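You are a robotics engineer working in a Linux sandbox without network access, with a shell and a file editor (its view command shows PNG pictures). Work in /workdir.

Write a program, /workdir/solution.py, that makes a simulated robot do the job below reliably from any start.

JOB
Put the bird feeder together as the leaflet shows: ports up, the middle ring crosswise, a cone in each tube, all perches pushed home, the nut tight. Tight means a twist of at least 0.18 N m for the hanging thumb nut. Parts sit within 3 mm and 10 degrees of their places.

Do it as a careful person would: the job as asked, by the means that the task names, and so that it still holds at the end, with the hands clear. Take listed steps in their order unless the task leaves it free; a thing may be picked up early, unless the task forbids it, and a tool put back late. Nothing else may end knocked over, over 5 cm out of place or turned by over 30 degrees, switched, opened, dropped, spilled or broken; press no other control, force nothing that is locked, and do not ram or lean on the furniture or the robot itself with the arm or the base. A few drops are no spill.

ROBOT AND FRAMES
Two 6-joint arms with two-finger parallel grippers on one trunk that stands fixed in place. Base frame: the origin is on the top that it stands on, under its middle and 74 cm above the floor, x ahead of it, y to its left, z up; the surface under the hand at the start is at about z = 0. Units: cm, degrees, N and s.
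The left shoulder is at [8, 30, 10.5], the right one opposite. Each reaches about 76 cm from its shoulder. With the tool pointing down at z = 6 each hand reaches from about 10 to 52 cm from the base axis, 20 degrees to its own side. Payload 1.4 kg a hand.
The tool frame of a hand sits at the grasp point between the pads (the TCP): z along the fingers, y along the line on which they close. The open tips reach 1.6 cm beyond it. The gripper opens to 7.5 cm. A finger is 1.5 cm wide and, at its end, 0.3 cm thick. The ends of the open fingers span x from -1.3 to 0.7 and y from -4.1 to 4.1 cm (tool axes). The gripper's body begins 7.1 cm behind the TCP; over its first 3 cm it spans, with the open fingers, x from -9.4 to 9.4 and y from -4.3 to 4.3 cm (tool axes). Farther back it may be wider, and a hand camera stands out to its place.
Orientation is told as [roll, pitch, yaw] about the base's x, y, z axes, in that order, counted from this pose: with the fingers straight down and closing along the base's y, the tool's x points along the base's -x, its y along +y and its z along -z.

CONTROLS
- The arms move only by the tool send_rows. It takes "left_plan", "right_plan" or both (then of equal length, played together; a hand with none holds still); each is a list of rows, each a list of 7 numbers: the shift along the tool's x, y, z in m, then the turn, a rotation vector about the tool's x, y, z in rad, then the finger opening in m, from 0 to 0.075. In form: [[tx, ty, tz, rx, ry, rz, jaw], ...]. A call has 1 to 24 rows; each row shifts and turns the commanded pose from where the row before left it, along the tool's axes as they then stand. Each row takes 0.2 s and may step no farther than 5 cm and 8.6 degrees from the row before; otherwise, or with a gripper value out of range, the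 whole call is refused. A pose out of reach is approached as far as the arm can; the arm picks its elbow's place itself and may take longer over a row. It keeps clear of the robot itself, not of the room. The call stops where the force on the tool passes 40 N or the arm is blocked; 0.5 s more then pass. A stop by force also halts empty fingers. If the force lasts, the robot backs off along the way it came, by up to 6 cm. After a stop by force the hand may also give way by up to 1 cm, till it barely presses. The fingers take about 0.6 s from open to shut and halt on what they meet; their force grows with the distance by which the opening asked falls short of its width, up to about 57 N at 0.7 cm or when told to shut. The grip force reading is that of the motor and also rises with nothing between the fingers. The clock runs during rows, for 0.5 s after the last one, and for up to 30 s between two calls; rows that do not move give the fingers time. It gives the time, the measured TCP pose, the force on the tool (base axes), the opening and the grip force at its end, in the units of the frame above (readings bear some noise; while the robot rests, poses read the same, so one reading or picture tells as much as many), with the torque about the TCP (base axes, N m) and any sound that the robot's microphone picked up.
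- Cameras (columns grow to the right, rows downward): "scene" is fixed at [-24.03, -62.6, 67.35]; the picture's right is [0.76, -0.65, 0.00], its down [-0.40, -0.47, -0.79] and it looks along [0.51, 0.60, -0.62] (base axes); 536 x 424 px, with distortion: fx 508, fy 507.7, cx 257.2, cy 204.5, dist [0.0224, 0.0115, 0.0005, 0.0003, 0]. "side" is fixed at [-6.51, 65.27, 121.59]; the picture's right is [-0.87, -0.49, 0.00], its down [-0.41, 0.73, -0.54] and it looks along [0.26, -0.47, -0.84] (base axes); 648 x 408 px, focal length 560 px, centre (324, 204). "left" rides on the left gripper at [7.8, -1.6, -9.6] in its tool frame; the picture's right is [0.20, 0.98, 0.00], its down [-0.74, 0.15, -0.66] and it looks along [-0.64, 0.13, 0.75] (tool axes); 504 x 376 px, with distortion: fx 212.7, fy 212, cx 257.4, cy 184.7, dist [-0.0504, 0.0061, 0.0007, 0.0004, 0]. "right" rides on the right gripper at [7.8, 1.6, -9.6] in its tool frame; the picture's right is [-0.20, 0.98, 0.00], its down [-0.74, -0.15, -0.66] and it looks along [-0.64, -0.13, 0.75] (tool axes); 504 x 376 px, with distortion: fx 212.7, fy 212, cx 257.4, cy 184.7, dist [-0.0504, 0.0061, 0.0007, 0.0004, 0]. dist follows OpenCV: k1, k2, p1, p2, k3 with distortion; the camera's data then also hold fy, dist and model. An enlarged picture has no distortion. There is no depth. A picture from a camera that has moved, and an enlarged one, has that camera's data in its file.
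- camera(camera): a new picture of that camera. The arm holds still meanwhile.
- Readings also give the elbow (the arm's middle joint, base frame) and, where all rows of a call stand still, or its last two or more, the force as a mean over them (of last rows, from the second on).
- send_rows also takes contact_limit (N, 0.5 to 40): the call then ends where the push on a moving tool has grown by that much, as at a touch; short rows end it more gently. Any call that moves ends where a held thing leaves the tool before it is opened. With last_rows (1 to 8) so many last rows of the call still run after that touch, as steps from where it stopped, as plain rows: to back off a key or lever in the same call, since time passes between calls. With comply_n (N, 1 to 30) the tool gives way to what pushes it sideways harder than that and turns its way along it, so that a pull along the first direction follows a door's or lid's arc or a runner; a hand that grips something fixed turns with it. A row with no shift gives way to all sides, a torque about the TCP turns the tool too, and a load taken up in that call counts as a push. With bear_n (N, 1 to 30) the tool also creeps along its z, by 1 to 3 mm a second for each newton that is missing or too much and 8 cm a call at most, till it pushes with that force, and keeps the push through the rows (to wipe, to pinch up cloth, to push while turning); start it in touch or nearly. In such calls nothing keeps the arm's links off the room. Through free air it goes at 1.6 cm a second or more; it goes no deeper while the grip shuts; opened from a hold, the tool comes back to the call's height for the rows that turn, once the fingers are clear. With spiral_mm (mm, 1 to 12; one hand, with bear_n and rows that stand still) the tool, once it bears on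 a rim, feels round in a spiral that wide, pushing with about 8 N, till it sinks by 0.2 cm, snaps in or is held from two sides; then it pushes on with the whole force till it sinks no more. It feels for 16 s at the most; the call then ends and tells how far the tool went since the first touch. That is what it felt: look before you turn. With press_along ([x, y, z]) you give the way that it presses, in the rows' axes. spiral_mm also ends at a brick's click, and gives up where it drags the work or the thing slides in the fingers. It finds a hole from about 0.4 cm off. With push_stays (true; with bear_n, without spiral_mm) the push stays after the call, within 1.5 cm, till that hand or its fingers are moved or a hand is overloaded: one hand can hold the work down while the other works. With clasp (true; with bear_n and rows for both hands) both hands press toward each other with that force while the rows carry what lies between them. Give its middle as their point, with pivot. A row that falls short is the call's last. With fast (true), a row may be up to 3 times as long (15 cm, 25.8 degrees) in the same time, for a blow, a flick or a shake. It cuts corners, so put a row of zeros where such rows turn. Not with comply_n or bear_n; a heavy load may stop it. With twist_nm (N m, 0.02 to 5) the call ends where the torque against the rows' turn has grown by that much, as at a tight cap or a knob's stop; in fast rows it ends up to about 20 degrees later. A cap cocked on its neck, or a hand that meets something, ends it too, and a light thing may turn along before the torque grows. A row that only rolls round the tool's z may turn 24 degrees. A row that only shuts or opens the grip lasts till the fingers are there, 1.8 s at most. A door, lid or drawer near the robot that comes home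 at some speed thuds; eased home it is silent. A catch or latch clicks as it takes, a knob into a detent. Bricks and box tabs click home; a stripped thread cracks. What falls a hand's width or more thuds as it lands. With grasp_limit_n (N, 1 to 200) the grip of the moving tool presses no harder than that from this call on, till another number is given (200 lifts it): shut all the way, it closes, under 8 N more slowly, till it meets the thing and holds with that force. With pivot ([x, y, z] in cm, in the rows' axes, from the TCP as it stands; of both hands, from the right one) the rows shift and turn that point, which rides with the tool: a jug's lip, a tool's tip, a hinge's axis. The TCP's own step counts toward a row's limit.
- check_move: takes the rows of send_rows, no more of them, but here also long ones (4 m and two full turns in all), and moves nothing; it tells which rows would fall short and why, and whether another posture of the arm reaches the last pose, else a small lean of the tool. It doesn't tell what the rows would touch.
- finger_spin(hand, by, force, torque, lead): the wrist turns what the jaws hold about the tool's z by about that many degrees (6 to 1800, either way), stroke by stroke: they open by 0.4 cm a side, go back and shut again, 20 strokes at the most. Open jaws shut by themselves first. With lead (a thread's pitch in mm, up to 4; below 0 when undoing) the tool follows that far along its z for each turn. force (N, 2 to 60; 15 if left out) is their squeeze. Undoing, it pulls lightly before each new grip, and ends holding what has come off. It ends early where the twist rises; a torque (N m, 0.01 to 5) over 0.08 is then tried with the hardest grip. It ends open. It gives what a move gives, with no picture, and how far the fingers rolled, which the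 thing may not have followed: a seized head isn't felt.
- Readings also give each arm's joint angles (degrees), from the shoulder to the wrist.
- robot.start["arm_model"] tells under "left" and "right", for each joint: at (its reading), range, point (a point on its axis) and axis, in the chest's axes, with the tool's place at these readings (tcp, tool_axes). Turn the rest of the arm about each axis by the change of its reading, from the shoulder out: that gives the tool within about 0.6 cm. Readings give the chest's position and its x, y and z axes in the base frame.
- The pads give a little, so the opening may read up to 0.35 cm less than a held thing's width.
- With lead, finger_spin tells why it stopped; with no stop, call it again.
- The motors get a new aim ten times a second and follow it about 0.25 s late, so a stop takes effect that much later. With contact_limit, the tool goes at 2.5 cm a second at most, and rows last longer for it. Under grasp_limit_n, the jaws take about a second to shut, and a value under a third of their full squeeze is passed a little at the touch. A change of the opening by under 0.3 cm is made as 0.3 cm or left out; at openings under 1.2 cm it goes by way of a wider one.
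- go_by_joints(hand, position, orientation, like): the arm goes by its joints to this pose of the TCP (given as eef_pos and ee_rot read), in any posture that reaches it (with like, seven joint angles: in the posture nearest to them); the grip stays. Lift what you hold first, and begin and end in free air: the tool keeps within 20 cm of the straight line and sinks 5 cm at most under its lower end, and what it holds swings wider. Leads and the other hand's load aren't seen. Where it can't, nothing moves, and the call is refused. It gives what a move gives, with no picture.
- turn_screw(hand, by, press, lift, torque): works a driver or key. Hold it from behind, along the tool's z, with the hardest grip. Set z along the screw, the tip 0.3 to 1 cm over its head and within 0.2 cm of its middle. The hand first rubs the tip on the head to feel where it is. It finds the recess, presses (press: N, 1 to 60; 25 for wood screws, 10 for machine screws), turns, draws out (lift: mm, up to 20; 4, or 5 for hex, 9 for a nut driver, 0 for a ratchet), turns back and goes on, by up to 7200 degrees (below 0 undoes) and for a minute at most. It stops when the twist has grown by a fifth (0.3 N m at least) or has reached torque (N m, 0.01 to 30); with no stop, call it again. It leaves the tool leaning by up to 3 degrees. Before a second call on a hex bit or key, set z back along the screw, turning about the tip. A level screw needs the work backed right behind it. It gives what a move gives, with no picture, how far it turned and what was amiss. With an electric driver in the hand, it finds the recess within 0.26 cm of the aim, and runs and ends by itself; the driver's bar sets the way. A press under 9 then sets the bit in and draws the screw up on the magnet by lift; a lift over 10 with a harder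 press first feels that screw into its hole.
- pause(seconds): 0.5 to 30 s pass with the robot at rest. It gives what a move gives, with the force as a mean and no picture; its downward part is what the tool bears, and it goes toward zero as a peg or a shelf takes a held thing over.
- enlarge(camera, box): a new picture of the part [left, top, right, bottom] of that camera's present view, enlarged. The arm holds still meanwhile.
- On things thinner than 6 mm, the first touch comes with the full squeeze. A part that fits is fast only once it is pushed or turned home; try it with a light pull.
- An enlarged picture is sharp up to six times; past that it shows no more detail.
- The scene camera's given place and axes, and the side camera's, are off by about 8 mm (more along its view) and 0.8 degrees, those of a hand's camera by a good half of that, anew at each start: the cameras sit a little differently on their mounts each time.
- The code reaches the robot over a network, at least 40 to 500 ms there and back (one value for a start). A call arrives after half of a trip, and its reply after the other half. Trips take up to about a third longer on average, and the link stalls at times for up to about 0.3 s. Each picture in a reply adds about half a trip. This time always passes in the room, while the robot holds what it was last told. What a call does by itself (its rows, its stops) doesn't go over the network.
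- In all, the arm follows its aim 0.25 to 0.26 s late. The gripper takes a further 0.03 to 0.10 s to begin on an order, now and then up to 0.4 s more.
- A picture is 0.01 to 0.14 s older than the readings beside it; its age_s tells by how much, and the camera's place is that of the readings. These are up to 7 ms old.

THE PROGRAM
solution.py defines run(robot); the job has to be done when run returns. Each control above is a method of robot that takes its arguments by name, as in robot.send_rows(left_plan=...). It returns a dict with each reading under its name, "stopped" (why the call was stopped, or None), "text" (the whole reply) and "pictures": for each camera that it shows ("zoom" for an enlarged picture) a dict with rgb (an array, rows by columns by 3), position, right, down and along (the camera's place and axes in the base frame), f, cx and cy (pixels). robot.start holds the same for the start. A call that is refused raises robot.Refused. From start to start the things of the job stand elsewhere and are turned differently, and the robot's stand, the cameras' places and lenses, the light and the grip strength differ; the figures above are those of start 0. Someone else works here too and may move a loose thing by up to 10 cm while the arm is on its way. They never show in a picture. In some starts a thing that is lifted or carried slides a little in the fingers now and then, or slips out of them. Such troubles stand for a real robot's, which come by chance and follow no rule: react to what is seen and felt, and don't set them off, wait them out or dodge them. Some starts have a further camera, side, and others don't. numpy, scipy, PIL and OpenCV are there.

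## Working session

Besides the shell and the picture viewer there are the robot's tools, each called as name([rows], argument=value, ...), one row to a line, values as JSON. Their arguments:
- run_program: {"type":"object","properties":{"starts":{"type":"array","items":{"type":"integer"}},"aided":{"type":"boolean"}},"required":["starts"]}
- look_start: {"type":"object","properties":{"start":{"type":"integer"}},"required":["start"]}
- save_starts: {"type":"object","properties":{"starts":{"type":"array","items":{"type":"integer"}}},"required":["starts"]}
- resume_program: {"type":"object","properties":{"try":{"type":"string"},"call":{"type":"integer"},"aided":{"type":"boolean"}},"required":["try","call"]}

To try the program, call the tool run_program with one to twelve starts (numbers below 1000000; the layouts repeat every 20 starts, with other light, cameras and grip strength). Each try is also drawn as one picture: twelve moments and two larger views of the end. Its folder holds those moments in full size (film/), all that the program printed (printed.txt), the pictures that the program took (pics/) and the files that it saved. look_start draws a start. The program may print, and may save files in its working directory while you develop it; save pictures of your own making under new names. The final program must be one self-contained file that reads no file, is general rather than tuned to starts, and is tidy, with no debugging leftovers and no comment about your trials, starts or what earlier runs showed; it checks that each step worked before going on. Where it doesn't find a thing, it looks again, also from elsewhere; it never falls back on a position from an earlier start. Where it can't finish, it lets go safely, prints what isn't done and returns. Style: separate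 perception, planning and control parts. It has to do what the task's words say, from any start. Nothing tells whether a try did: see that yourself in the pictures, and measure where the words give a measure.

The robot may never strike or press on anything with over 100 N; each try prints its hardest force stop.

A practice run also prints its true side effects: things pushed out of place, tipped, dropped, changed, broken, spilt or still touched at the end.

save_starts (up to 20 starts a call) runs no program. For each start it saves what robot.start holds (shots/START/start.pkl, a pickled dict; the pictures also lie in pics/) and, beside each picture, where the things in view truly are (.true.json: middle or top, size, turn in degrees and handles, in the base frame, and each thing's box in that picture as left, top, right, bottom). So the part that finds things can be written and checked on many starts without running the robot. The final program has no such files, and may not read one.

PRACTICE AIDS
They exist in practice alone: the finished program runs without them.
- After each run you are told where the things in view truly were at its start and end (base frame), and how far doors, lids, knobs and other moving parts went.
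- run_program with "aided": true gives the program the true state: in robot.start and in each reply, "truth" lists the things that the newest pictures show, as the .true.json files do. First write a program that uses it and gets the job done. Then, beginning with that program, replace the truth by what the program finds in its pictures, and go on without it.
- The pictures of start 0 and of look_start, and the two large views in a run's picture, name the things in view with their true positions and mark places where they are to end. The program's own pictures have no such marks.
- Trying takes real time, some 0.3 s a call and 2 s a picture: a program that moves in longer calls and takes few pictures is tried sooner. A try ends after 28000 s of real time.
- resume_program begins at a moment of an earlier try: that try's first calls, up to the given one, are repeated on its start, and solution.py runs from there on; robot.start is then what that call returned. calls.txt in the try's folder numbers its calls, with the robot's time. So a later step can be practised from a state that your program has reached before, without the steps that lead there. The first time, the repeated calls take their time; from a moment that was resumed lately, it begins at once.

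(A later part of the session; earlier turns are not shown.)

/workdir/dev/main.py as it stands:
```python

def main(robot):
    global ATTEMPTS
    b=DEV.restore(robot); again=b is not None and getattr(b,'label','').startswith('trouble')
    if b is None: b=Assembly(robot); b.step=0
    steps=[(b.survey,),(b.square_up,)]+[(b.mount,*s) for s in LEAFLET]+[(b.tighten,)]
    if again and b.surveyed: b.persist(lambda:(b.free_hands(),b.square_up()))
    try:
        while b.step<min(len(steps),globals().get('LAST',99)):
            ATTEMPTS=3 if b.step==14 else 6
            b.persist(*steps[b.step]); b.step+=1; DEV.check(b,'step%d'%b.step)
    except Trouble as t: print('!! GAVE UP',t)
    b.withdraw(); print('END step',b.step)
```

```bash
cd /workdir; cat src/70_work.py
```

```text
# ======================================================================================
# Control: looking round and handling things
# ======================================================================================

class Bench:
    """The two arms, what they know of the room, and the ways in which they keep that up to date."""

    def __init__(self, robot):
        self.robot = robot
        self.arms = left, right = Arm(robot, "left"), Arm(robot, "right")
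        left.partner, right.partner = right, left
        self.fixed = {name: View(picture) for name, picture in robot.start["pictures"].items()
                      if name in ("scene", "side")}
        for view in self.fixed.values():
            view.gain = exposure_gain(view)
        self.watching = {}              # those of them that are aligned with the hands' reckoning
        self.scene = None
        self.surveyed = False
        self.unfound = Counter()        # the lost parts that have been searched for in vain
        DEV.arms = self.arms  # DEV

    def make_way(self, arm, postures):
        """Takes the other arm aside if it is near any of these postures."""
        other = arm.partner
        if any(q is None for q in postures):
            raise Trouble(f"no fitting posture for the {arm.name} arm")
        if min(arms_gap(arm, q, other.q) for q in postures) < 2.5:
            self.go(other, sidestep(Space(other, self.scene, partner=[arm.q, *postures])), polite=False)

    def go(self, arm, q, polite=True):
        """Takes the arm to a posture through free air."""
        if q is None:
            raise Trouble(f"no fitting posture for the {arm.name} arm")
        if polite:
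            self.make_way(arm, [q])
        arm.anchor()
        space = Space(arm, self.scene)
        way = space.route(arm.q_goal, q, 2.5) or space.route(arm.q_goal, q, 1.2)
        if way is None:
            raise Trouble(f"no free way for the {arm.name} arm")
        self.follow(arm, way)
        arm.trim()

    def follow(self, arm, way):
        """Goes through the waypoints, with an eye on the base where they lead near it."""
        rod = balls(transform(self.scene.base.place, np.linspace(0 * Z, ROD_TOP * Z, 8)), 0)
        for goal in way:
            start = arm.q_goal
            for end in np.linspace(start, goal, int(travel(start, goal) / 22) + 2)[1:]:
                hands = np.concatenate([Body(arm, mid).hand for mid in np.linspace(arm.q_goal, end, 3)])
                if gap_between(hands, rod) < (10 if arm.calibrated else 13) and travel(start, goal) > 1:
                    self.check_base()
                arm.sweep([end], rest=0)

    def check_base(self):
        """Makes sure that the base still stands where it did, if any camera can see it."""
        base = self.scene.base
        points = base.points[::40]
        bodies = {arm: Body(arm, arm.q, arm.width).all for arm in self.arms}
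        hands = [blind for arm in self.arms for blind in hand_shapes(arm.place, arm.width)]
        options = []
        riding = {arm: arm.prospect(arm.place, arm.width) for arm in self.arms if arm.calibrated}
        for camera, view in {**self.watching, **riding}.items():
            spheres = np.concatenate([body for arm, body in bodies.items() if arm is not camera]
                                     + [balls(part.points[::4], 0.6) for part in self.scene.parts if part.carrier])
            seen = unhidden(points, view, hands) & ~screened(points, view.eye, spheres)
            options.append((seen.mean() + 0.15 * (camera in self.arms), camera))
        share, camera = max(options, key=lambda option: option[0])
        if share > 0.5:
            pose = base_shift(base, camera.look() if camera in self.arms else self.look_from(camera, self.round_base()))
            if pose is not None:
                base.pose = pose
                raise Trouble("the base has been moved")
        else: DEV.notes.append(("shift", DEV.calls, "none", 0, 0, np.zeros(3)))  # DEV

    def look_from(self, name, points=None):
        """A picture of a fixed camera, enlarged to frame the points if there are any."""
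        view = take_picture(self.robot, name, None if points is None else self.fixed[name].frame(points))
        view.pose, view.gain = self.fixed[name].pose, self.fixed[name].gain
        DEV.view(None, view, DEV.last)  # DEV
        return view

    def align_cameras(self):
        """Shifts the fixed cameras so that they show the base where it is reckoned to be."""
        base, self.watching = self.scene.base, {}
        for name, camera in self.fixed.items():
            score, pose = match_base(base, self.look_from(name, self.round_base()), 8, 0.25)
            print("   align", name, round(score, 2), pose[:3, 3] - base.place[:3, 3])  # DEV
            if score > 0.25:
                camera.move(base.place @ inverse(pose))
                self.watching[name] = camera

    def round_base(self):
        """Points of the room within which the base may be moved."""
        return np.concatenate([self.scene.base.points[::40] + offset for offset in lattice(X, Y, 8, 8)])

    def look_round(self, postures):
        """Views from those of each arm's postures that it can get to."""
        views = []
        for arm, wanted in postures.items():
            for q in tour(arm.q, wanted) + [arm.home]:
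                space = Space(arm, self.scene)
                way = space.route(arm.q_goal, q, 3.5) if space.clearance(q) > 1 else None
                if way:
                    self.follow(arm, way)
                    play({arm: []}, 1)
                    views.append(arm.look())
        return views

    def table_postures(self, arm):
        """Postures from which the arm's camera shows the table on its side of the base."""
        scene, points = self.scene, TABLE[::12, ::12].reshape(-1, 3) + Z
        aside = (points[:, 1] - scene.base.place[1, 3]) * np.sign(arm.foot[1])
        points = points[(aside > -8) & (aside < 52) & scene.in_field(points - 3 * X) & (points[:, 0] < 52)
                        & (norm(points - arm.foot, axis=1) < 56)]
        return survey_postures(Space(arm, scene), points, 12 if scene.nearest > 0 else 17)

    def spot_base(self):
        """Roughly where the base stands. If need be the hands turn on the spot to look for it."""
        for angle in (0, 35, -70):
            for arm in self.arms:
                arm.swing(arm.goal[:3, 3], angle)
            views = [self.look_from(name) for name in self.fixed]
            for arm in self.arms:
                views.append(arm.look())
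                arm.lens.free = views[-1].free
            if (dish := spot_dish(views)) is not None:
                return dish
        raise Trouble("the base is nowhere to be seen")

    def survey(self):
        """Looks all over the table, calibrates the arms by it, and finds what stands there."""
        scene = self.scene = self.scene or Scene(self.arms, Part(BASE, shift(self.spot_base())))
        dish = scene.base.place[:3, 3]
        self.align_cameras()
        front = max(arm.motors.forward(arm.home)[0, 3] for arm in self.arms) + 13
        wall = (front, 0, 15) + lattice(Y, Z / 4, 70, 2)
        scene.fixtures = np.r_[wall, (35, 0, 3.5) + lattice(X / 3, Y, 70, 2),
                               dish + Shape(lathe([(7, 0), (7, ROD_TOP), (0, ROD_TOP)])).sample(600)]
        rod = dish + np.outer((10, 18, 25), Z)
        views = self.look_round({arm: self.table_postures(arm) + survey_postures(Space(arm, scene), rod, 3, (40, 65))
                                 for arm in self.arms})
        self.check_base()
        pairs = match_views(views)
        for arm, calibration in zip(self.arms, calibrate_arms(self.arms, views, pairs)):
            arm.adopt(*calibration)
        self.reframe(np.eye(4), views)
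        leaning = find_base(views, 2)
        scene.base.pose = shift(leaning[:3, 3] * (1, 1, 0))
        self.reframe(scene.base.pose @ turn(Z, heading(leaning[:3, 0])) @ inverse(leaning), views)
        board = find_leaflet(triangulate(views, pairs))
        scene.leaflet = wall if board is None else board
        self.take_stock(views)
        self.align_cameras()
        self.surveyed = True

    def reframe(self, change, views):
        for arm in self.arms:
            arm.chain.move(change)
            for view in views:
                if view.hand == arm.name:
                    arm.locate(view)

    def take_stock(self, views):
        """Finds the trays, makes sure of the known parts, and seeks the others."""
        scene = self.scene
        scene.trays = max(find_trays(views, scene.base), scene.trays, key=len)
        for part in scene.parts[1:]:
            guess = find_lying(part, best_views(views, part.middle, 5))
            part.pose = guess.pose
            if guess.support < part.kind.proof:
                scene.lose(part)
            elif part.kind in RINGS[:-1]:
                count_perches(part, views)
        for anyhow, kind in itertools.product((False, True), dict.fromkeys(KIT)):
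            for guess in seek(kind, anyhow, views, scene) if scene.lost[kind] else ():
                scene.parts.append(Part(kind, guess.pose))
                if kind is RING:
                    count_perches(scene.parts[-1], views)
        change = np.eye(4) if self.surveyed else table_tilt(scene)
        self.reframe(change, views)
        for part in scene.parts:
            part.pose = scene.rested(part.kind, change @ part.pose)
        scene.note_fixtures()
        self.unfound = scene.lost
        print("   lost", [kind.name for kind in scene.lost.elements()])  # DEV

    def search(self):
        """Looks all over the table again, after a miss also beside the robot, and stands up any tumbled ring."""
        scene = self.scene
        known = [part for part in scene.parts if not part.tumbled]
        if self.unfound:
            scene.nearest, scene.refuted = -8, scene.refuted[1:]
        for arm in self.arms:
            self.go(arm, arm.home)
        self.take_stock(self.look_round({arm: self.table_postures(arm) for arm in self.arms}))
        for ring in [part for part in scene.parts if part.kind in RINGS and part not in known]:
            for turns_left in (3, 2, 1, 0):
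                if not (self.inspect_ring(ring) and ring.tumbled and turns_left):
                    break
                self.put(self.fetch([ring], self.arms), spare_place(scene, ring))

    def square_up(self):
        """Finds the base's place, and how its square rod is turned, from several sides."""
        base, whole, tops = self.scene.base, [], []
        for arm, aside in itertools.product(self.arms, (-20, 15)):
            marks = transform(base.place, np.outer((0, 12, ROD_TOP), Z))
            wanted = direction(heading(arm.foot - marks[0]) + aside)
            q = lookout(Space(arm, self.scene), marks, (24, 32),
                        lambda eye: 1 - angle_between((eye - marks[0]) * (1, 1, 0), wanted) / 60)
            if q is not None:
                self.go(arm, q)
                self.check_base()
                whole.append(arm.look(base.surroundings(2)))
                tops.append(arm.look(transform(base.place, np.outer((14, 26), Z))))
        if len(whole) < 2:
            raise Trouble("the base can't be seen from two sides")
        guess = find_stack(base, whole, 3, 90)
        if guess.support < BASE.proof:
            views = [arm.look() for arm in self.arms] + [self.look_from(name) for name in self.watching]
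            base.pose = find_strayed_base(base, views)
            raise Trouble("the base isn't where it was")
        rods = [Guess(BASE.shape, guess.pose @ turn(Z, yaw), doubt(0.1, [0.3, 0.3, 8]))
                for yaw in range(-45, 45, 15) if base.kind is BASE]
        for rod in rods:
            fit([rod], tops, 0.12)
        print("   yaw", guess.pose[:3, 3], round(guess.support, 2), [(round(heading(g.pose[:3, 0])), round(float(g.support), 2)) for g in rods])  # DEV
        best = max(rods, key=lambda rod: rod.support, default=guess)
        base.pose = shift(guess.pose[:3, 3] * (1, 1, 0)) @ turn(Z, heading(best.pose[:3, 0]))

    def views_of(self, arm, points, distances, liking, count=1):
        """Enlarged pictures of the points from up to so many different sides."""
        middle, views = points.mean(0), []

        def novelty(eye):
            apart = min([40] + [angle_between(eye - middle, view.eye - middle) for view in views])
            return liking(eye) * (apart / 40) ** 2

        for _ in range(count):
            q = lookout(Space(arm, self.scene), points, distances, novelty)
            if q is not None:
                self.go(arm, q)
                views.append(arm.look((points[:, None] + cube(2, 2)).reshape(-1, 3)))
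        return views

    def views_over(self, points):
        """Close views from above of points on the table, with the other hand out of the way."""
        middle, base = points.mean(0), self.scene.base
        stack = rod_of_balls(base.place[:3, 3], transform(base.place, 19 * Z), 8, RING.radius)

        def liking(eye):
            return unit(eye - middle)[2] - screened(points, eye, stack).mean() / 2

        for arm in sorted(self.arms, key=lambda arm: norm(arm.foot - middle)):
            if norm((arm.partner.place[:3, 3] - middle)[:2]) < 15:
                self.go(arm.partner, arm.partner.home)
            if views := self.views_of(arm, points, (17, 30), liking, 2):
                for view in views:
                    view.blinds.append((base.kind.shape, base.place))
                return views
        raise Trouble("no hand can look at a part from above")

    def inspect_nut(self, nut):
        """Takes a close look at how the nut lies."""
        views = self.views_over(nut.middle + lattice(X, Y, 2, 2))
        guess = find_loose_nut(self.scene.under(nut.middle), views)
        if guess.support < NUT.proof:
            self.scene.refute(nut)
            raise Trouble("the nut isn't where it was")
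        nut.pose = guess.pose

    def inspect_ring(self, ring):
        """Takes a close look at how a ring lies and which perches it has; tells whether it is there."""
        views = self.views_over(transform(ring.place, np.linspace((-7, 0, 2), (7, 0, 2), 5)))
        guess = find_ring(ring, self.scene.under(ring.middle), views)
        if guess.support < RING.proof + 0.05:
            self.scene.refute(ring)
            return False
        ring.pose = guess.pose
        count_perches(ring, views)
        ring.pose = self.scene.rested(ring.kind, ring.pose)
        return True

    def see_lying(self, arm, part):
        """Corrects the place of a part that lies before the arm's camera."""
        guess = find_lying(part, [arm.look(part.surroundings(1.8))])
        if guess.support < max(part.kind.proof, 0.42):
            self.scene.refute(part)
            raise Trouble(f"the {part.kind.name} isn't where it was")
        part.place = guess.pose

    def see_held(self, part):
        """Corrects the place of a part in the fingers."""
        guess = find_held(part, part.carrier.look(part.surroundings(0.8)))
        if guess.support < part.kind.proof or not part.carrier.grips(part):
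            raise Trouble(f"the {part.kind.name} doesn't sit in the fingers")
        part.place = guess.pose

    def grasp(self, arm, part):
        arm.set_jaw(0, grasp_limit_n=part.kind.squeeze)
        if part.kind is PERCH and arm.width > PERCH.width + 0.16:      # its fork is caught too
            print("   width", arm.width)  # DEV
            arm.set_jaw(opening_for(PERCH))
            arm.line(shift(0.2 * Z) @ arm.goal @ shift(0.2 * X))
            arm.set_jaw(0)
        if not arm.grips(part):
            print("   width", arm.width)  # DEV
            if arm.width < 0.3:
                self.scene.refute(part)
            arm.set_jaw(opening_for(part.kind))
            raise Trouble(f"the fingers missed the {part.kind.name}")
        part.origin, part.taken_by, part.carrier = part.place, arm.place, arm
        part.reset_in_hand()

    def take(self, arm, part, tool):
        """Picks a part up with the hand in that pose."""
        grasp = inverse(part.place) @ tool
        arm.set_jaw(viewing_opening(part.kind))
        self.make_way(arm, [arm.chain.reach(HOVER @ tool), arm.chain.reach(tool)])
        self.go(arm, arm.chain.reach(HOVER @ tool))
        self.see_lying(arm, part)
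        tool = part.place @ grasp
        arm.jaw = opening_for(part.kind)
        arm.line(HOVER @ tool, rest=1)
        with arm.backing_out():
            arm.settle(tool, 0.12)
            self.grasp(arm, part)
            arm.line(HOVER @ tool, rest=1)
        self.see_held(part)

    def fetch(self, parts, arms):
        """Takes the handiest of these parts from above, after moving aside what lies in the way."""
        for moves_left in (2, 1, 0):
            ease, arm, part, tool = from_above(self.scene, parts, arms)
            if ease:
                print("   fetch", arm.name, round(ease, 2))  # DEV
                self.take(arm, part, tool)
                return part
            if not moves_left or (other := obstacle(self.scene, parts, arms)) is None:
                break
            print("   clearing", other.kind.name, other.middle)  # DEV
            self.put(self.fetch([other], self.scene.free_arms), spare_place(self.scene, other))
        for part in parts:
            self.scene.refute(part)
        raise Trouble("no part that is needed next can be grasped")

    def let_go(self, part, way_out):
        """Opens the fingers and takes the hand off by that shift."""
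        arm = part.carrier
        part.pose, part.carrier = part.place, None
        arm.set_jaw(opening_for(part.kind))
        arm.line(way_out @ arm.goal)
        arm.jaw = OPEN

    def put(self, part, place):
        """Sets a held part down."""
        arm, tool = part.carrier, place @ inverse(part.pose)
        self.make_way(arm, [arm.chain.reach(HOVER @ tool), arm.chain.reach(tool)])
        self.go(arm, arm.chain.reach(HOVER @ tool))
        with suppress(Trouble):
            self.see_held(part)
            if Space(arm, self.scene, without=[part]).comfort(shift(0.5 * Z) @ place @ inverse(part.pose)):
                tool = place @ inverse(part.pose)
        arm.touch_down(tool)
        self.let_go(part, HOVER)
        part.pose = place
```

```bash
cd /workdir; cat src/40_find.py; cat dev/t160.py dev/t161.py
```

```text
# ======================================================================================
# Perception: finding the things
# ======================================================================================

CELL = 0.25
TABLE = np.dstack([*np.mgrid[-8:62:CELL, -76:76:CELL], np.zeros((280, 608))])
TABLE_BRIGHTNESS = 165
TEAL = (135, 0.07, 0.39), (212, 0.38, 1)
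STANDING = doubt([0.5, 0.5, 0.15], [1, 1, 8])
RESTING = doubt([0.5, 0.5, 0.25], [0.3, 0.3, 6])
UPRIGHT = doubt([0.5, 0.5, 0.25], 0.3)
TUMBLED = doubt(0.5, 8)
IN_HAND = doubt([0.3, 0.1, 0.3], [3, 6, 5])
PITCHES = (0, -3, 3, -6, 6, -9, 9, -13, 13)


def coloured(view, colour):
    """1 for each pixel of that colour, else 0."""
    return np.float32(cv2.inRange(view.hsv, *map(np.float32, colour)) > 0)


def striped(view, colour):
    """The same for narrow stripes alone that are paler than their ground, as a perch is on the wooden table."""
    red = cv2.blur(np.log1p(np.float32(view.rgb[..., 0])), (3, 3))
    return coloured(view, colour) * (cv2.morphologyEx(red, cv2.MORPH_TOPHAT, np.ones((11, 11))) > 0.2)


def colour_map(views, colour, height, marked=coloured):
    """For each cell of the table, the share of the views that show the colour at that height."""
    cells, votes, weights = TABLE + height * Z, 0, 0
    for view in views:
        pixels, rays = view.project(cells), view.eye - cells
        weight = read_pixels(view.free, pixels) * (-rays @ view.pose[:3, 2] > 1)
        weight *= np.maximum(rays[..., 2], 0) / norm(rays, axis=2) ** 3 * view.focal[0] ** 2
        votes, weights = votes + weight * read_pixels(marked(view, colour), pixels), weights + weight
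    return np.float32(votes / (weights + 2))


def exposure_gain(view):
    """The gain that gives a fixed camera's view of the table a middling brightness."""
    pixels = view.project(TABLE[80:240:2, 140:470:2])
    return np.full(3, TABLE_BRIGHTNESS / np.median(read_pixels(view.rgb, pixels).max(2)[view.shows(pixels)]))


def spot_dish(views):
    """Roughly where the base stands, by its wide green dish; None if no view shows it."""
    window = round(1.4 * DISH_RADIUS / CELL)
    share = cv2.blur(colour_map(views, BASE.colour, 1.2), (window, window))
    share[(TABLE[..., 0] < 12) | (TABLE[..., 0] > 52) | (np.abs(TABLE[..., 1]) > 45)] = 0
    print("dish", share.max())  # DEV
    return TABLE.reshape(-1, 3)[share.argmax()] if share.max() > 0.45 else None


def find_trays(views, base):
    """The corners of each tray, anticlockwise."""
    off_base = norm(TABLE - base.place[:3, 3], axis=2) > DISH_RADIUS + 0.5
    teal = np.uint8(colour_map(views, TEAL, TRAY_RIM - 0.2) * off_base > 0.5)
    teal = cv2.morphologyEx(teal, cv2.MORPH_CLOSE, np.ones((3, 3)))
    trays = []
    for outline in cv2.findContours(teal.T.copy(), cv2.RETR_EXTERNAL, cv2.CHAIN_APPROX_SIMPLE)[0]:
        if cv2.contourArea(outline) * CELL ** 2 > 300:
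            middle, sides, angle = cv2.minAreaRect(np.float32(TABLE[0, 0, :2] + CELL * outline))
            sides = np.clip(TRAY_SIDES[np.argsort(sides)], np.subtract(sides, 1), sides)
            trays.append(cv2.boxPoints((middle, tuple(sides), angle)).astype(float))
    return trays


def colour_spots(kind, rest, views):
    """Places where something of the kind's colour and size lies in that way, the likeliest first."""
    marked = striped if rest is PERCH.rests[-1] else coloured
    colour = TEAL if kind is TUBE else kind.colour      # on the wood, a clear tube looks much like a tray
    share = colour_map(views, colour, TRAY_FLOOR + transform(rest, kind.middle)[2], marked)
    wider = round((2 * kind.radius + 1.5) / CELL)
    share = cv2.morphologyEx(share, cv2.MORPH_TOPHAT, np.ones((wider, wider)))
    share = cv2.GaussianBlur(share, (0, 0), 0.5 * kind.span / CELL)
    peaks = (share == cv2.dilate(share, np.ones((9, 9)))) & (share > 0.25 * kind.radius / kind.span)
    return TABLE[peaks][np.argsort(-share[peaks])]


def best_views(views, point, count):
    """The views that show the point in most detail."""
    showing = [view for view in views if unhidden(point[None], view, view.blinds)[0]]
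    return sorted(showing, key=lambda view: norm(point - view.eye) / view.focal[0])[:count]


def ways_to_lie(kind, rests, spot):
    return [shift(spot) @ turn(Z, yaw) @ rest for rest in rests
            for yaw in range(0, kind.period if rest[2, 2] == 1 else 180 if kind in (PERCH, TUBE) else 360, 10)]


def match_near(kind, rests, spot, views, radius, raised=False):
    """How well the views show such a part lying within radius of the spot, maybe raised a little, and its pose."""
    step = np.clip(kind.radius / 6, 0.2, 0.3)
    offsets = np.concatenate([lattice(X, Y, radius, step) + height * Z for height in (0, 0.6)[:1 + raised]])
    return best_match(kind.shape, ways_to_lie(kind, rests, spot), views, offsets, 0.6 * step)


def match_tumbled(kind, spot, views, radius):
    """The same for a part that may be turned any way: first by its round body, then with all that it has."""
    body = kind.shape.only(norm(kind.shape.marks[:, :2], axis=1) < kind.radius + 0.02)
    offsets = np.concatenate([lattice(X, Y, radius, 0.33) + height * Z for height in (0, 0.45)])
    step = 15 if kind.span > 2 else 22.5
    leans = np.arange(60 * (kind is PERCH), 170 if kind in (CONE, NUT) else 91, step)
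    matches = [best_match(body, [shift(spot) @ kind.grounded(turn(Z, yaw) @ turn(X, lean))], views, offsets, 0.2)
               for lean in leans for yaw in np.arange(0, 360, step / np.sin(np.radians(lean + 1)))]
    poses = [pose @ over @ turn(Z, spin) for _, pose in sorted(matches, key=lambda match: -match[0])[:3]
             for over in (np.eye(4), kind.flip)[:1 + (kind is RING)] for spin in range(0, kind.period, 10)]
    return best_match(kind.shape, poses, views, cube(0.3, 0.15), 0.15)


def find_ring(ring, spot, views):
    """A guess, from close views, at the way in which a ring lies near the spot: as before, upright or anyhow."""
    _, pose = match_tumbled(RING, spot, views, 3.5)
    foot = np.r_[transform(pose, RING.middle)[:2], spot[2]]
    poses = [find_lying(ring, views).pose, *(match_near(kind, RING.rests, foot, views, 1)[1] for kind in RINGS[::2]),
             *(pose @ over @ turn(Z, spin) for over in (np.eye(4), RING.flip) for spin in (-4, 4, 90))]
    guesses = [Guess(RING.shape, pose, TUMBLED) for pose in poses]
    for guess, reach in itertools.product(guesses, (0.2, 0.1)):
        fit([guess], views, reach)
    for g in guesses: print("   ring", transform(g.pose, RING.middle), g.pose[:3, 2], g.pose[:3, 0], "%.2f" % g.support)  # DEV
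    return max(guesses, key=lambda guess: guess.support + 0.015 * guess.pose[2, 2])


def loop_score(pose, views):
    """How well the views show the wire loop on a nut in that pose."""
    whole = NUT.shape.joined(LOOP)
    loop = whole.only(whole.marks[:, 2] > NUT.height + 0.5)
    return best_match(loop, [pose @ turn(Z, roll) for roll in range(0, 180, 10)], views, cube(0.1, 0.1), 0.05)[0]


def find_loose_nut(spot, views):
    """A guess, from close views, at the way in which the nut lies near the spot. Its loop tells its top."""
    matches = [best_match(NUT.shape, [pose], views, slab(1.8, 0.15), 0.1) for pose in ways_to_lie(NUT, NUT.rests, spot)]
    guesses = [Guess(NUT.shape, pose, RESTING) for _, pose in sorted(matches, key=lambda match: -match[0])[:8]]
    for guess in guesses:
        fit([guess], views)
    best = max(guesses, key=lambda guess: guess.support)
    flipped = Guess(NUT.shape, best.pose @ shift(2 * Z) @ turn(X, 180), RESTING)
    propped = [Guess(NUT.shape, pose, TUMBLED) for pose in (best.pose, match_tumbled(NUT, spot, views, 1.4)[1])]
    for guess in [flipped] + 2 * propped:
        fit([guess], views)
    print("   resting", [(round(heading(g.pose[:3, 2])), round(angle_between(g.pose[:3, 2], Z)), round(float(g.support), 2), round(float(loop_score(g.pose, views)), 2)) for g in (best, flipped, *propped)])  # DEV
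    return max(best, flipped, *propped,
               key=lambda guess: guess.support + loop_score(guess.pose, views) - 0.12 * (guess in propped))


def tint(kind, pose, views):
    """The share of such a part's surface that has its colour in the views."""
    points, shares = transform(pose, kind.shape.sample(300)), [np.zeros(1)]
    for view in views:
        pixels = view.project(points[unhidden(points, view, [*view.blinds, (kind.shape, pose)])])
        if len(pixels):
            shares.append(read_pixels(coloured(view, kind.colour), pixels[None])[0])
    return np.concatenate(shares).mean()


def candidates(kind, anyhow, views, scene):
    """Poses in which a part of the kind may lie as usual, or anyhow; the likeliest first."""
    fallen = anyhow or kind is NUT      # the nut may lie on its side from the start
    rests = kind.rests if fallen or (kind is PERCH and scene.forks) else kind.rests[:1]
    spots = colour_spots(kind, kind.rests[-1 if fallen else 0], views)
    spots = [spot for spot in spots[scene.in_field(spots)] if scene.vacant(spot + Z, -0.4)][:scene.lost[kind] + 12]
    radius = {NUT: 0.5, TUBE: 3.2}.get(kind, np.clip(0.85 * kind.radius, 1, 2.4))
    likely = spots[:3]
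    if kind is TUBE:
        spots = TABLE[::24, ::24].reshape(-1, 3)
        spots = spots[scene.in_field(spots)]
    if kind in (TUBE, PERCH):
        spots = [spot for spot in spots if scene.inside_trays(spot[None]) > (-30 if anyhow else -1)]

    def ranked(matches):
        middles = [transform(pose, kind.middle) for _, pose in matches]
        merits = [(score - scene.distrust(middle)) * scene.vacant(middle, 0.25 + 0.35 * kind.radius)
                  for (score, _), middle in zip(matches, middles)]
        return [matches[index] for index in np.argsort(merits)[::-1] if merits[index] > 0]

    matches = ranked([match_near(kind, rests, scene.under(spot), best_views(views, spot + Z, 4), radius, anyhow)
                      for spot in spots])
    for spot in likely + [transform(pose, kind.middle) for _, pose in matches[:5]] if anyhow else ():
        score, pose = match_tumbled(kind, scene.under(spot), best_views(views, spot + Z, 4), min(radius, 2.4))
        matches.append((0.9 * score, pose))
    return [pose for _, pose in ranked(matches)]


def seek(kind, anyhow, views, scene):
    """Guesses at the lost parts of the kind, the best first: at those that lie as usual, or anyhow."""
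    count, found, tints = scene.lost[kind], [], {}
    for pose in candidates(kind, anyhow, views, scene):
        middle = transform(pose, kind.middle)
        apart = all(norm(transform(other.pose, kind.middle) - middle) > 1.5 * kind.radius for other in found)
        if len(found) < count + 2 and apart:
            guess, close = Guess(kind.shape, pose, TUMBLED if anyhow else STANDING), best_views(views, middle, 5)
            fit([guess], close)
            unusual = abs(guess.pose[2, 2] - kind.rests[0][2, 2]) > 0.5 and kind not in (RING, NUT)
            guess.support -= scene.distrust(middle) + 0.1 * unusual
            tints[guess] = tint(kind, guess.pose, close)
            found.append(guess)
    found.sort(key=lambda guess: -guess.support - 0.5 * tints[guess])
    print("  seek", kind.name, " ".join("%.2f/%.2f(%.1f %.1f %.2f; %.2f)" % (g.support, tints[g], *transform(g.pose, kind.middle), g.pose[2, 2]) for g in found))  # DEV
    proof, least = (0.25, 0.3) if kind is NUT else (kind.proof, 0.2)    # a close look at the nut will follow
    return [guess for guess in found if guess.support > proof and tints[guess] > least][:count]


def has_perch(pose, side, views):
    """Whether the views show a perch in that socket of a ring in that pose."""
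    poses = [pose @ turn(Z, yaw) @ socket_pose(side, SOCKET_DEPTH) for yaw in range(-8, 9, 2)]
    views = best_views(views, transform(pose @ socket_pose(side, 0), 2.5 * Z), 5)
    score, place = best_match(PERCH_STUB, poses, views, cube(0.2, 0.1), 0.07)
    print("   perch?", round(score, 2), round(tint(PERCH, place, views), 2))  # DEV
    return score > 0.3 and score + tint(PERCH, place, views) > 0.5


def count_perches(ring, views):
    """Sets the kind of a loose ring by the perches that the views show in it."""
    sides = [side for side in (180, 0) if has_perch(ring.pose, side, views)]
    ring.kind, ring.pose = RINGS[len(sides)], ring.pose @ turn(Z, 180 * (sides == [0]))


def find_leaflet(spots):
    """Points all over the upright board that most of the high spots lie on; None without one."""
    spots = spots[(spots[:, 2] > 3) & (spots[:, 2] < 35) & (spots[:, 0] > 35) & (spots[:, 0] < 75)]
    chance, best = np.random.default_rng(0), spots[:0]
    for _ in range(300 * (len(spots) > 60)):
        a, b, c = chance.choice(spots, 3, replace=False)
        normal = unit(np.cross(b - a, c - a))
        if abs(normal[0]) > 0.6:
            best = max(best, spots[np.abs((spots - a) @ normal) < 0.7], key=len)
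    if len(best) < 60:
        return None
    normal = np.linalg.svd(best - best.mean(0), full_matrices=False)[2][2]
    across = unit(np.cross(Z, normal))
    up = np.cross(normal, across)
    foot = best.mean(0) - up * best.mean(0)[2] / up[2]
    left, right = np.percentile((best - foot) @ across, [2, 98])
    print("leaflet", len(spots), len(best), foot, up, left, right)  # DEV
    return np.array([foot + a * across + b * up
                     for a in np.arange(left - 6, right + 7, 1.5) for b in np.arange(0, 36, 1.5)])


def find_base(views, lean):
    """The pose of the base, free to lean by about so many degrees."""
    spot = spot_dish(views)
    if spot is not None:
        views = list(dict.fromkeys(best_views(views, spot + Z, 5) + best_views(views, spot + 22 * Z, 4)))
        guess = Guess(BASE.shape, match_near(BASE, BASE.rests, spot, views, 2)[1], doubt(1, [lean, lean, 8]))
        fit([guess], views, 0.4)
        print("  base", guess.pose[:3, 3], round(guess.support, 2))  # DEV
        if guess.support > BASE.proof:
            return guess.pose
    raise Trouble("the hands' views don't show the base")


def table_tilt(scene):
    """The change of frame that brings the parts, as they were seen, to lie on the level table."""
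    middles = np.array([part.middle for part in scene.parts])
    rise = [part.middle[2] - transform(scene.rested(part.kind, part.pose), part.kind.middle)[2]
            for part in scene.parts]
    rows = np.c_[middles[:, :2], np.ones(len(rise))]
    slope = np.linalg.solve(rows.T @ rows + np.diag([10, 10, 0]), rows.T @ rise)
    print("level", np.degrees(slope[:2]), slope[2].round(2), rise - rows @ slope)  # DEV
    return nudged(np.eye(4), np.array([0, 0, -slope[2], -slope[1], slope[0], 0]))


def spins(part, angles):
    """The part's pose, and the same turned about the vertical by these angles where that shows."""
    angles = angles if part.kind.period > 1 or abs(part.place[2, 2]) < 0.9 else ()
    return [shift(part.middle) @ turn(Z, angle) @ shift(-part.middle) @ part.place for angle in (0, *angles)]


def find_lying(part, views):
    """A guess at a part that lies about where it was seen before."""
    _, pose = best_match(part.kind.shape, spins(part, (-10, -5, 5, 10)), views, slab(1.5, 0.12), 0.08, 0.1)
    guess = Guess(part.kind.shape, pose, RESTING)
    fit([guess], views, 0.1)
    print("   lying", part.kind.name, difference(guess.pose, part.place) / doubt(1, 1), "%.2f/%.2f" % (guess.support, tint(part.kind, guess.pose, views)))  # DEV
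    return guess


def find_stack(base, views, radius=1.5, angle=0):
    """A guess at the base with what is on it, shifted and turned by so much at most."""
    shape = base.kind.shape
    guess = Guess(shape, best_match(shape, [base.place], views, slab(radius, 0.14), 0.09, 0.1)[1], UPRIGHT)
    fit([guess], views, 0.12)
    if base.kind is not BASE:
        perches = shape.only((norm(shape.marks[:, :2], axis=1) > 3) & (np.abs(shape.marks[:, 2] - 9) < 7))
        poses = [guess.pose @ turn(Z, yaw) for yaw in sorted(range(-angle, angle + 1), key=abs)]
        guess.pose = best_match(perches, poses, views, lattice(X, Y, 0.1, 0.1), 0.08, 0.15)[1]
        fit([guess], views, 0.08)
    print("   stack", difference(guess.pose, base.place) / doubt(1, 1), "%.2f" % guess.support)  # DEV
    return guess


def pitched(part, pitch):
    """The pose of a held part if it has turned by that angle between the fingers."""
    pivot = part.carrier.place @ shift(FINGER_TIPS)
    return pivot @ turn(Y, pitch) @ inverse(pivot) @ part.place


def held_matches(part, view):
    """(score, pose) for each pitch that a part may have taken in the fingers, by its own hand's view."""
    tool, matches = part.carrier.place, []
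    offsets = lattice(tool[:3, 0], tool[:3, 2], 1.0, 0.1)
    for pitch in PITCHES:
        poses = [pitched(part, pitch) @ turn(Z, spin) for spin in ((0, -4, 4, -8, 8) if part.kind.period > 1 else (0,))]
        score, pose = best_match(part.kind.shape, poses, [view], offsets, 0.07, 0.25)
        matches.append((score * (1 - 0.04 * abs(pitch) ** 0.5), pose))
    return sorted(matches, key=lambda match: -match[0])


def find_held(part, view):
    guess = Guess(part.kind.shape, held_matches(part, view)[0][1], IN_HAND, part.carrier.place[:3, :3])
    fit([guess], [view], 0.1)
    print("   held", part.kind.name, difference(inverse(part.carrier.place) @ guess.pose, part.pose) / doubt(1, 1), "%.2f/%.2f" % (guess.support, tint(part.kind, guess.pose, [view])), part.carrier.width)  # DEV
    return guess


def sight_axes(point, view):
    """Three axes, of which the first runs along the line of sight to the point."""
    return np.linalg.svd((point - view.eye)[None])[2].T


def relate(part, target, own_view, other_view, skew=None, loose=True, height=0.0):
    """Sees a held part and its target, near that height on it, in the views of the two hands.

    The two arms' reckonings differ by a small skew, which may be known from the look before; the target
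    is told in that of the part's arm. A loose part may have slid in the fingers.
    Returns the guesses at both, and the skew.
    """
    shape, offsets = part.kind.shape, cube(1.2, 0.12)
    if target.carrier:
        rough = fine = target.kind.shape
        target_pose = held_matches(target, other_view)[0][1]
    else:
        rough, fine = (target.kind.shape.focused(height, spread) for spread in (3, 1))
        across = unit(np.cross(Z, target.middle - other_view.eye))
        _, target_pose = best_match(rough, [target.place], [other_view], lattice(across, Z / 4, 1.2, 0.1), 0.07, 0.4)
    agreement, options = scan(rough, target_pose, [own_view], -offsets, 0.07, [(shape, part.place)]), []
    agreement -= 0.1 * np.sum(offsets ** 2, 1) if skew is None else 0.5 * np.sum((offsets - skew) ** 2, 1)
    unmoved = best_match(shape, [part.place], [own_view], np.zeros((1, 3)), 0.07)
    for score, pose in [unmoved] + (held_matches(part, own_view) if loose else []):
        scores = score + agreement + scan(shape, pose, [other_view], offsets, 0.07)
        options.append((scores.max(), offsets[scores.argmax()], pose))
    _, offset, pose = max(options, key=lambda option: option[0])
    other_view.move(shift(-offset))
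    guesses = [Guess(shape, pose, doubt([0.2, 0.04, 0.04], [0.5, 1.3, 1.3]) * (1 if loose else 0.3),
                     sight_axes(pose[:3, 3], own_view)),
               Guess(fine, shift(-offset) @ target_pose, doubt(0.3, 1 if target.carrier else 0.4))]
    fit(guesses, [own_view, other_view], 0.08, [SURE, doubt(0.3, 0.4)])
    print("      relate", offset, round(_, 2), np.array([g.support for g in guesses]), difference(guesses[0].pose, part.place) / doubt(1, 1))  # DEV
    return *guesses, offset


def perch_depth(ring, side, view):
    """How deep a perch is in the ring's socket, by a view from its side; 0 if none is to be seen."""
    whole, poses = ring.kind.shape, [pitched(ring, pitch) for pitch in PITCHES]
    guess = Guess(whole, best_match(whole, poses, [view], cube(1, 0.14), 0.08, 0.1)[1], doubt(0.3, 2))
    fit([guess], [view], 0.1)
    mouth = guess.pose @ socket_pose(side, 0)
    sight = unit(transform(inverse(mouth), view.eye) * (1, 1, 0))
    leans = [mouth @ turn(sight, lean) @ shift(-SOCKET_DEPTH * Z) for lean in np.arange(-7, 7.1, 0.5)]
    asides = np.outer(np.arange(-0.15, 0.16, 0.03), mouth[:3, :3] @ np.cross(sight, Z))
    score, home = best_match(PERCH_STUB, leans, [view], asides, 0.05)
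    outs = np.arange(-0.3, 1.3, 0.04)
    ends = sum(scan(shape, home, [view], np.outer(outs, home[:3, 2]), 0.045) for shape in (PERCH_END, PERCH_FLANKS))
    print("   depth", round(guess.support, 2), round(score, 2), round(SOCKET_DEPTH - outs[ends.argmax()], 2))  # DEV
    return SOCKET_DEPTH - outs[ends.argmax()] if score > 0.33 else 0


def find_threaded(part, base, views):
    """A guess at a part that may be anywhere on the rod above its present pose."""
    for view in views:
        view.move(base.place @ inverse(find_stack(base, [view]).pose))
    rise = np.arange(-0.3, ROD_TOP - part.place[2, 3], 0.15)
    offsets = (lattice(X, Y, 0.3, 0.15) + rise[:, None, None] * Z).reshape(-1, 3)
    leans = [shift(part.middle) @ turn(direction(azimuth), lean) @ shift(-part.middle) @ part.place
             for azimuth in range(0, 360, 45) for lean in (7, 15)]
    shape, options = TUBE_TOP if part.kind is TUBE else part.kind.shape, []
    for poses in (spins(part, (-5, 5)), leans):
        _, pose = best_match(shape, poses, views, offsets, 0.08, 0.25)
        options.append(Guess(part.kind.shape, pose, doubt(0.2, 3)))
        fit([options[-1], Guess(base.kind.shape, base.place, SURE)], views, 0.1, [doubt(0.2, 0.3)] * len(views))
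        e = inverse(part.place) @ options[-1].pose; print("   seated", e[:3, 3], np.degrees(e[:2, 2]), round(heading(e[:3, 0])), round(options[-1].support, 2))  # DEV
    upright, leaning = options
    return leaning if leaning.support > upright.support + 0.03 else upright


def is_seated(kind, error):
    """Whether a part that is seen that far off its seat is in its place."""
    return (norm(transform(error, kind.middle)[:2]) < 0.42 and error[2, 3] < kind.rise
            and angle_between(error[:3, 2], Z) < {TUBE: 3.3, ROOF: 5}.get(kind, 8)
            and abs(wrapped(heading(error[:3, 0]), kind.period)) < 30)


def find_screwed_nut(spot, base, views):
    """A guess at the nut on the rod's thread near the spot, and how high it stands over its seat."""
    nut = Guess(NUT.shape, best_match(NUT.shape, [shift(spot)], views, cube(1.2, 0.12), 0.07, 0.1)[1], doubt(0.3, 2))
    top = base.kind.shape.only(np.abs(base.kind.shape.marks[:, 2] - NUT_SEAT + 2) < 2.4)
    foot = make_pose(base.place[:3, :3], nut.pose[:3, 3] - (NUT_SEAT + 0.3) * Z)
    stack = Guess(top, best_match(top, [foot], views, cube(0.9, 0.1) * (0.3, 0.3, 1), 0.07)[1], doubt(0.3, 0.5))
    fit([nut, stack], views, 0.1)
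    gap = (inverse(stack.pose) @ nut.pose)[2, 3] - NUT_SEAT
    print("   nut", nut.pose[:3, 3], np.degrees(nut.pose[:2, 2]), round(nut.support, 2), round(stack.support, 2), "gap %.2f" % gap)  # DEV
    return nut, gap


def match_base(base, view, radius, step):
    return best_match(base.kind.shape, [base.place], [view], lattice(X, Y, radius, step), 0.15)


def base_shift(base, view):
    """Where the view shows the base, if that is plainly not where it was; else None."""
    (near, _), (far, pose) = match_base(base, view, 2, 0.25), match_base(base, view, 12, 0.3)
    DEV.notes.append(("shift", DEV.calls, view.hand, near, far, pose[:3, 3] - base.place[:3, 3]))  # DEV
    moved = far > 1.3 * near + 0.05 and tint(BASE, pose, [view]) > max(tint(BASE, base.place, [view]), 0.15)
    return pose if moved else None


def find_strayed_base(base, views):
    """The likeliest pose of a base that may stand well off its place, by edges and by colour."""
    matches = [best_match(base.kind.shape, [shift(offset) @ base.place], views, lattice(X, Y, 3, 0.3), 0.15)
               for offset in lattice(X, Y, 12, 6)]
    return max(matches, key=lambda match: match[0] + tint(BASE, match[1], views))[1]

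"dish spotting and exposures over saved starts"
from offline import *
import sol,json
sol.print=lambda *a,**k:None
def share(views):
    w=round(1.4*DISH_RADIUS/CELL); s=cv2.blur(colour_map(views,BASE.colour,1.2),(w,w)); s[(TABLE[...,0]<12)|(TABLE[...,0]>52)|(np.abs(TABLE[...,1])>45)]=0
    p=TABLE.reshape(-1,3)[s.argmax()]; s2=s*(norm(TABLE-p,axis=2)>11)
    return s.max(),p,s2.max()
R=[]
for d in sorted(glob.glob('/workdir/shots/*'),key=lambda d:int(d.split('/')[-1])):
    st=pickle.load(open(d+'/start.pkl','rb')); V=[View(st['pictures'][n]) for n in('scene','side') if n in st['pictures']]
    T=json.load(open(d+'/pics/000_scene.true.json')); T=T if isinstance(T,list) else next(v for v in T.values() if isinstance(v,list))
    base=[t for t in T if 'base' in t['name']]; P=np.array(base[0].get('centre') or base[0].get('middle')) if base else np.zeros(3)
    old=share(V)[0]; V=[View(st['pictures'][n]) for n in('scene','side') if n in st['pictures']]
    for v in V: v.gain=exposure_gain(v)
    new,p,second=share(V); one=share(V[:1])
    hands=[st['pictures'][n]['rgb'] for n in('left','right')]
    R.append((int(d.split('/')[-1]),old,new,second,norm((p-P)[:2]),one[0],norm((one[1]-P)[:2]),V[0].gain[0],V[-1].gain[0],*[np.median(h[:150].max(2)) for h in hands],*[np.mean(h[:150].max(2)>=254) for h in hands]))
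R=np.array(R); print('start old new second err sceneonly err g0 g1 medL medR clipL clipR'); print(np.percentile(R,[0,5,50,95,100],axis=0))
for col,sg in((1,1),(2,1),(5,1),(9,1),(10,1),(9,-1),(10,-1)): print(col,sg); print(R[np.argsort(sg*R[:,col])[:3]])
from offline import *
L=load_run('/workdir/runs/043_start181'); job=load_check('043_start181',1403); sc=job.scene
for p in list(sc.parts):
    if p.carrier: sc.lose(p)
job.take_stock([v for v in L['views'] if 1403<v.call<1560 and v.h!='fixed' and v.focal[0]<230]); nut=sc.parts[-1]; print(nut.middle,nut.place[:3,2])
for a,b in((1560,1566),(1725,1733),(2078,2083),(2285,2291),(2645,2652)):
    V=[v for v in L['views'] if a<=v.call<=b and v.h!='fixed' and v.focal[0]>300]; t=time.time()
    g=find_loose_nut(sc.under(nut.middle),V); print(len(V),transform(g.pose,NUT.middle),round(time.time()-t,1))
nut.pose=g.pose; print(from_above(sc,[nut],job.arms)[0]); k,h,a=LEAFLET[-1]; ways=threading_ways(sc,NUT,sc.base.place@shift(h*Z)); handiest(sc,[nut],ways)
v=[v for v in L['views'] if v.call==2655][0]; find_lying(nut,[v])
e,arm,part,tool=from_above(sc,[nut],job.arms); part.origin=part.place; part.pose=inverse(tool)@part.place; part.carrier=arm
print([None if (p:=staging_place(sc,part,ar,gr)) is None else p[:3,2:].T for _,ar,gr,_ in ways[::8][:2]])
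for s in('182','185','190','179'):
    L=load_run('/workdir/runs/043_start'+s); f=[f for f in L['fits'] if f['tag']=='step13']; c=f[0]['call']; V=[L['views'][i[0]] for i in f[0]['views']]
    find_loose_nut(transform(f[0]['poses'][0],NUT.middle)*(1,1,0)+.2*Z,V)
```

```bash
cd /workdir; cat dev/ed.py; cat dev/build.sh dev/final.sh; dev/build.sh dev/main.py; cd dev; python3 t160.py 2>&1 | tail -50
```

```text
def sub(path,a,b,n=1):
    import glob; path=glob.glob('/workdir/src/'+path+'*')[0] if '/' not in path else path
    s=open(path).read(); assert a in s,(path,a); open(path,'w').write(s.replace(a,b,n))
def between(path,a,b,new):
    import glob; path=glob.glob('/workdir/src/'+path+'*')[0] if '/' not in path else path
    s=open(path).read(); i=s.index(a); j=s.index(b,i) if b else len(s); open(path,'w').write(s[:i]+new+s[j:])
#!/bin/bash
# build.sh [experiment.py]: development build with logging
cd /workdir; cat src/*.py dev/devlog.py $@ > solution.py; python3 -m py_compile solution.py; date
#!/bin/bash
# the self-contained program, without the development lines
cd /workdir; python3 - <<'P'
import glob,re
text='\n\n\n'.join(''.join(l for l in open(f) if '# DEV' not in l).strip('\n') for f in sorted(glob.glob('src/*.py')))+'\n'
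open('/workdir/'+__import__('os').environ.get('OUT','solution.py'),'w').write(re.sub(r'\n{4,}','\n\n\n',text))
P
python3 -m py_compile ${OUT:-solution.py}; python3 dev/lint.py ${OUT:-solution.py}; grep -c DEV ${OUT:-solution.py}; wc ${OUT:-solution.py}
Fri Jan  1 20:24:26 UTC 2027
start old new second err sceneonly err g0 g1 medL medR clipL clipR
[[  0.     0.31   0.4    0.08   0.25   0.25   0.25   0.75   0.65 115.   141.     0.     0.  ]
 [  3.95   0.45   0.49   0.13   0.35   0.32   0.79   0.88   0.89 143.5  162.95   0.     0.  ]
 [518.5    0.83   0.84   0.27   1.06   0.79   2.51   1.03   1.   166.   184.     0.     0.  ]
 [554.05   0.91   0.91   0.36   2.31   0.88  41.27   1.24   1.19 192.2  208.05   0.     0.  ]
 [558.     0.92   0.92   0.37   2.76   0.9   45.23   1.46   1.47 230.   219.     0.05   0.01]]
1 1
[[183.     0.31   0.89   0.26   1.03   0.75   2.47   0.91   0.65 170.   197.     0.     0.  ]
 [535.     0.4    0.4    0.19   2.76   0.84   3.01   1.11   1.06 163.   167.     0.     0.  ]
 [ 11.     0.43   0.43   0.24   1.27   0.25  39.97   0.99   1.1  148.   179.     0.     0.  ]]
2 1
[[535.     0.4    0.4    0.19   2.76   0.84   3.01   1.11   1.06 163.   167.     0.     0.  ]
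 [ 11.     0.43   0.43   0.24   1.27   0.25  39.97   0.99   1.1  148.   179.     0.     0.  ]
 [512.     0.43   0.43   0.32   0.9    0.32  39.78   0.98   0.89 165.   187.     0.     0.  ]]
5 1
[[ 11.     0.43   0.43   0.24   1.27   0.25  39.97   0.99   1.1  148.   179.     0.     0.  ]
 [ 18.     0.65   0.65   0.27   0.79   0.27  41.26   1.28   1.14 151.   167.     0.     0.  ]
 [557.     0.56   0.56   0.27   0.79   0.29  41.54   1.19   1.07 147.   141.     0.     0.  ]]
9 1
[[542.     0.9    0.9    0.18   1.12   0.83   1.95   1.06   0.98 115.   176.     0.     0.  ]
 [507.     0.92   0.92   0.31   1.03   0.85   1.03   1.33   1.13 127.   192.     0.     0.  ]
 [524.     0.82   0.82   0.16   2.15   0.73   3.05   1.11   1.08 134.   175.     0.     0.  ]]
10 1
[[557.     0.56   0.56   0.27   0.79   0.29  41.54   1.19   1.07 147.   141.     0.     0.  ]
 [543.     0.91   0.91   0.36   0.79   0.86   1.03   1.13   1.01 156.   152.     0.     0.  ]
 [ 16.     0.87   0.87   0.36   1.25   0.85   1.06   1.03   0.96 183.   158.     0.     0.  ]]
9 -1
[[503.     0.81   0.81   0.23   1.03   0.7    2.25   1.05   0.9  230.   166.     0.05   0.  ]
 [514.     0.83   0.83   0.2    1.8    0.81   2.85   0.88   0.98 211.   184.     0.01   0.  ]
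 [530.     0.89   0.89   0.25   2.02   0.83   3.16   1.01   0.99 197.   173.     0.     0.  ]]
10 -1
[[ 19.     0.9    0.9    0.25   2.02   0.86   3.5    0.96   0.99 171.   219.     0.     0.01]
 [527.     0.61   0.61   0.28   1.06   0.35  40.13   0.95   0.95 151.   215.     0.     0.01]
 [551.     0.49   0.49   0.17   0.79   0.61   0.75   1.09   1.03 155.   213.     0.     0.  ]]
```

```bash
cd /workdir; grep -n "didn't go over" runs/043_start187/dev.txt; awk '/!!.*go over/{print NR}' runs/043_start187/dev.txt | head -1 | xargs -I{} sh -c 'sed -n "$(( {} - 26 )),$(( {} + 2 ))p" runs/043_start187/dev.txt' | cut -c1-200; sed -n '/def settle/,/def touch_down/p' src/60_arm.py
```

```text
153:!! 462 the tube didn't go over the rod
   seated [-0.25  0.18  0.03] [  9.98 -10.1 ] 1 0.42
   TRUE []
== call 411 step4 t=663 real 1389
   ways 38 0.99 left -54
   handiest left 0.82 -54
   lying tube [ 0.   -0.16 -0.05  0.06  0.14  4.18] 0.65/0.99
   held tube [-0.1  -0.02 -0.06 -0.16 -1.1  -0.09] 0.67/0.99 4.94
   stack [ 0.13 -0.03 -0.24 -0.05  0.1   0.  ] 0.64
   held tube [ 0.08  0.03 -0.05 -0.48  1.53  0.2 ] 0.64/0.99 4.94
   palm 1.78
      relate [0.12 0.12 0.12] 1.57 [0.52 0.76] [ 0.04 -0.01  0.01 -0.69  0.36 -0.89]
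   rel [ 0.16  0.32 25.98] [0.37 0.2 ]
      relate [-0.48  0.24  0.12] 1.74 [0.57 0.72] [ 0.03 -0.01  0.01 -0.12 -0.31  0.28]
   rel [-0.65  0.1  25.1 ] [-0.13 -0.01]
      relate [-0.12  0.48  0.24] 1.81 [0.64 0.72] [ 0.01 -0.01 -0.    0.14  0.04  0.18]
   rel [ 0.42  0.19 25.29] [ 0.21 -0.09]
      relate [-0.36  0.12  0.12] 1.72 [0.61 0.7 ] [-0.    0.01  0.01 -0.06 -0.05 -0.16]
   rel [-0.36 -0.31 25.05] [-0.09 -0.19]
      relate [-0.12  0.48  0.24] 1.74 [0.64 0.73] [ 0.01 -0.01 -0.01  0.07  0.08  0.03]
   rel [ 0.25  0.29 25.42] [ 0.04 -0.11]
      relate [-0.36  0.12  0.  ] 1.72 [0.63 0.71] [-0.01  0.    0.   -0.03 -0.01  0.06]
   rel [-0.32 -0.22 24.98] [-0.13 -0.06]
      relate [-0.12  0.48  0.24] 1.75 [0.63 0.73] [-0.    0.01 -0.   -0.04  0.1   0.09]
   rel [ 0.42  0.18 25.44] [0.26 0.27]
      relate [-0.48  0.24  0.12] 1.75 [0.61 0.71] [ 0.   -0.01  0.    0.01 -0.11  0.16]
   rel [-0.35 -0.28 24.99] [-0.17  0.07]
!! 462 the tube didn't go over the rod
== call 462 trouble t=738 real 1533
   held tube [-0.07 -0.   -0.08  1.71 -0.82  1.12] 0.70/0.99 4.94
    def settle(self, goal, within=0.15, tries=3):
        """Goes straight to a pose in free air, and again while it ends too far off."""
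        free = self.force[2]
        for _ in range(tries):
            self.line(goal, 6)
            if self.force[2] > free + 13 and self.lag[2] > 0.35:
                raise Trouble(f"the {self.name} hand has come down on something")
            if self.trim() < within:
                break

    def touch_down(self, goal):
```

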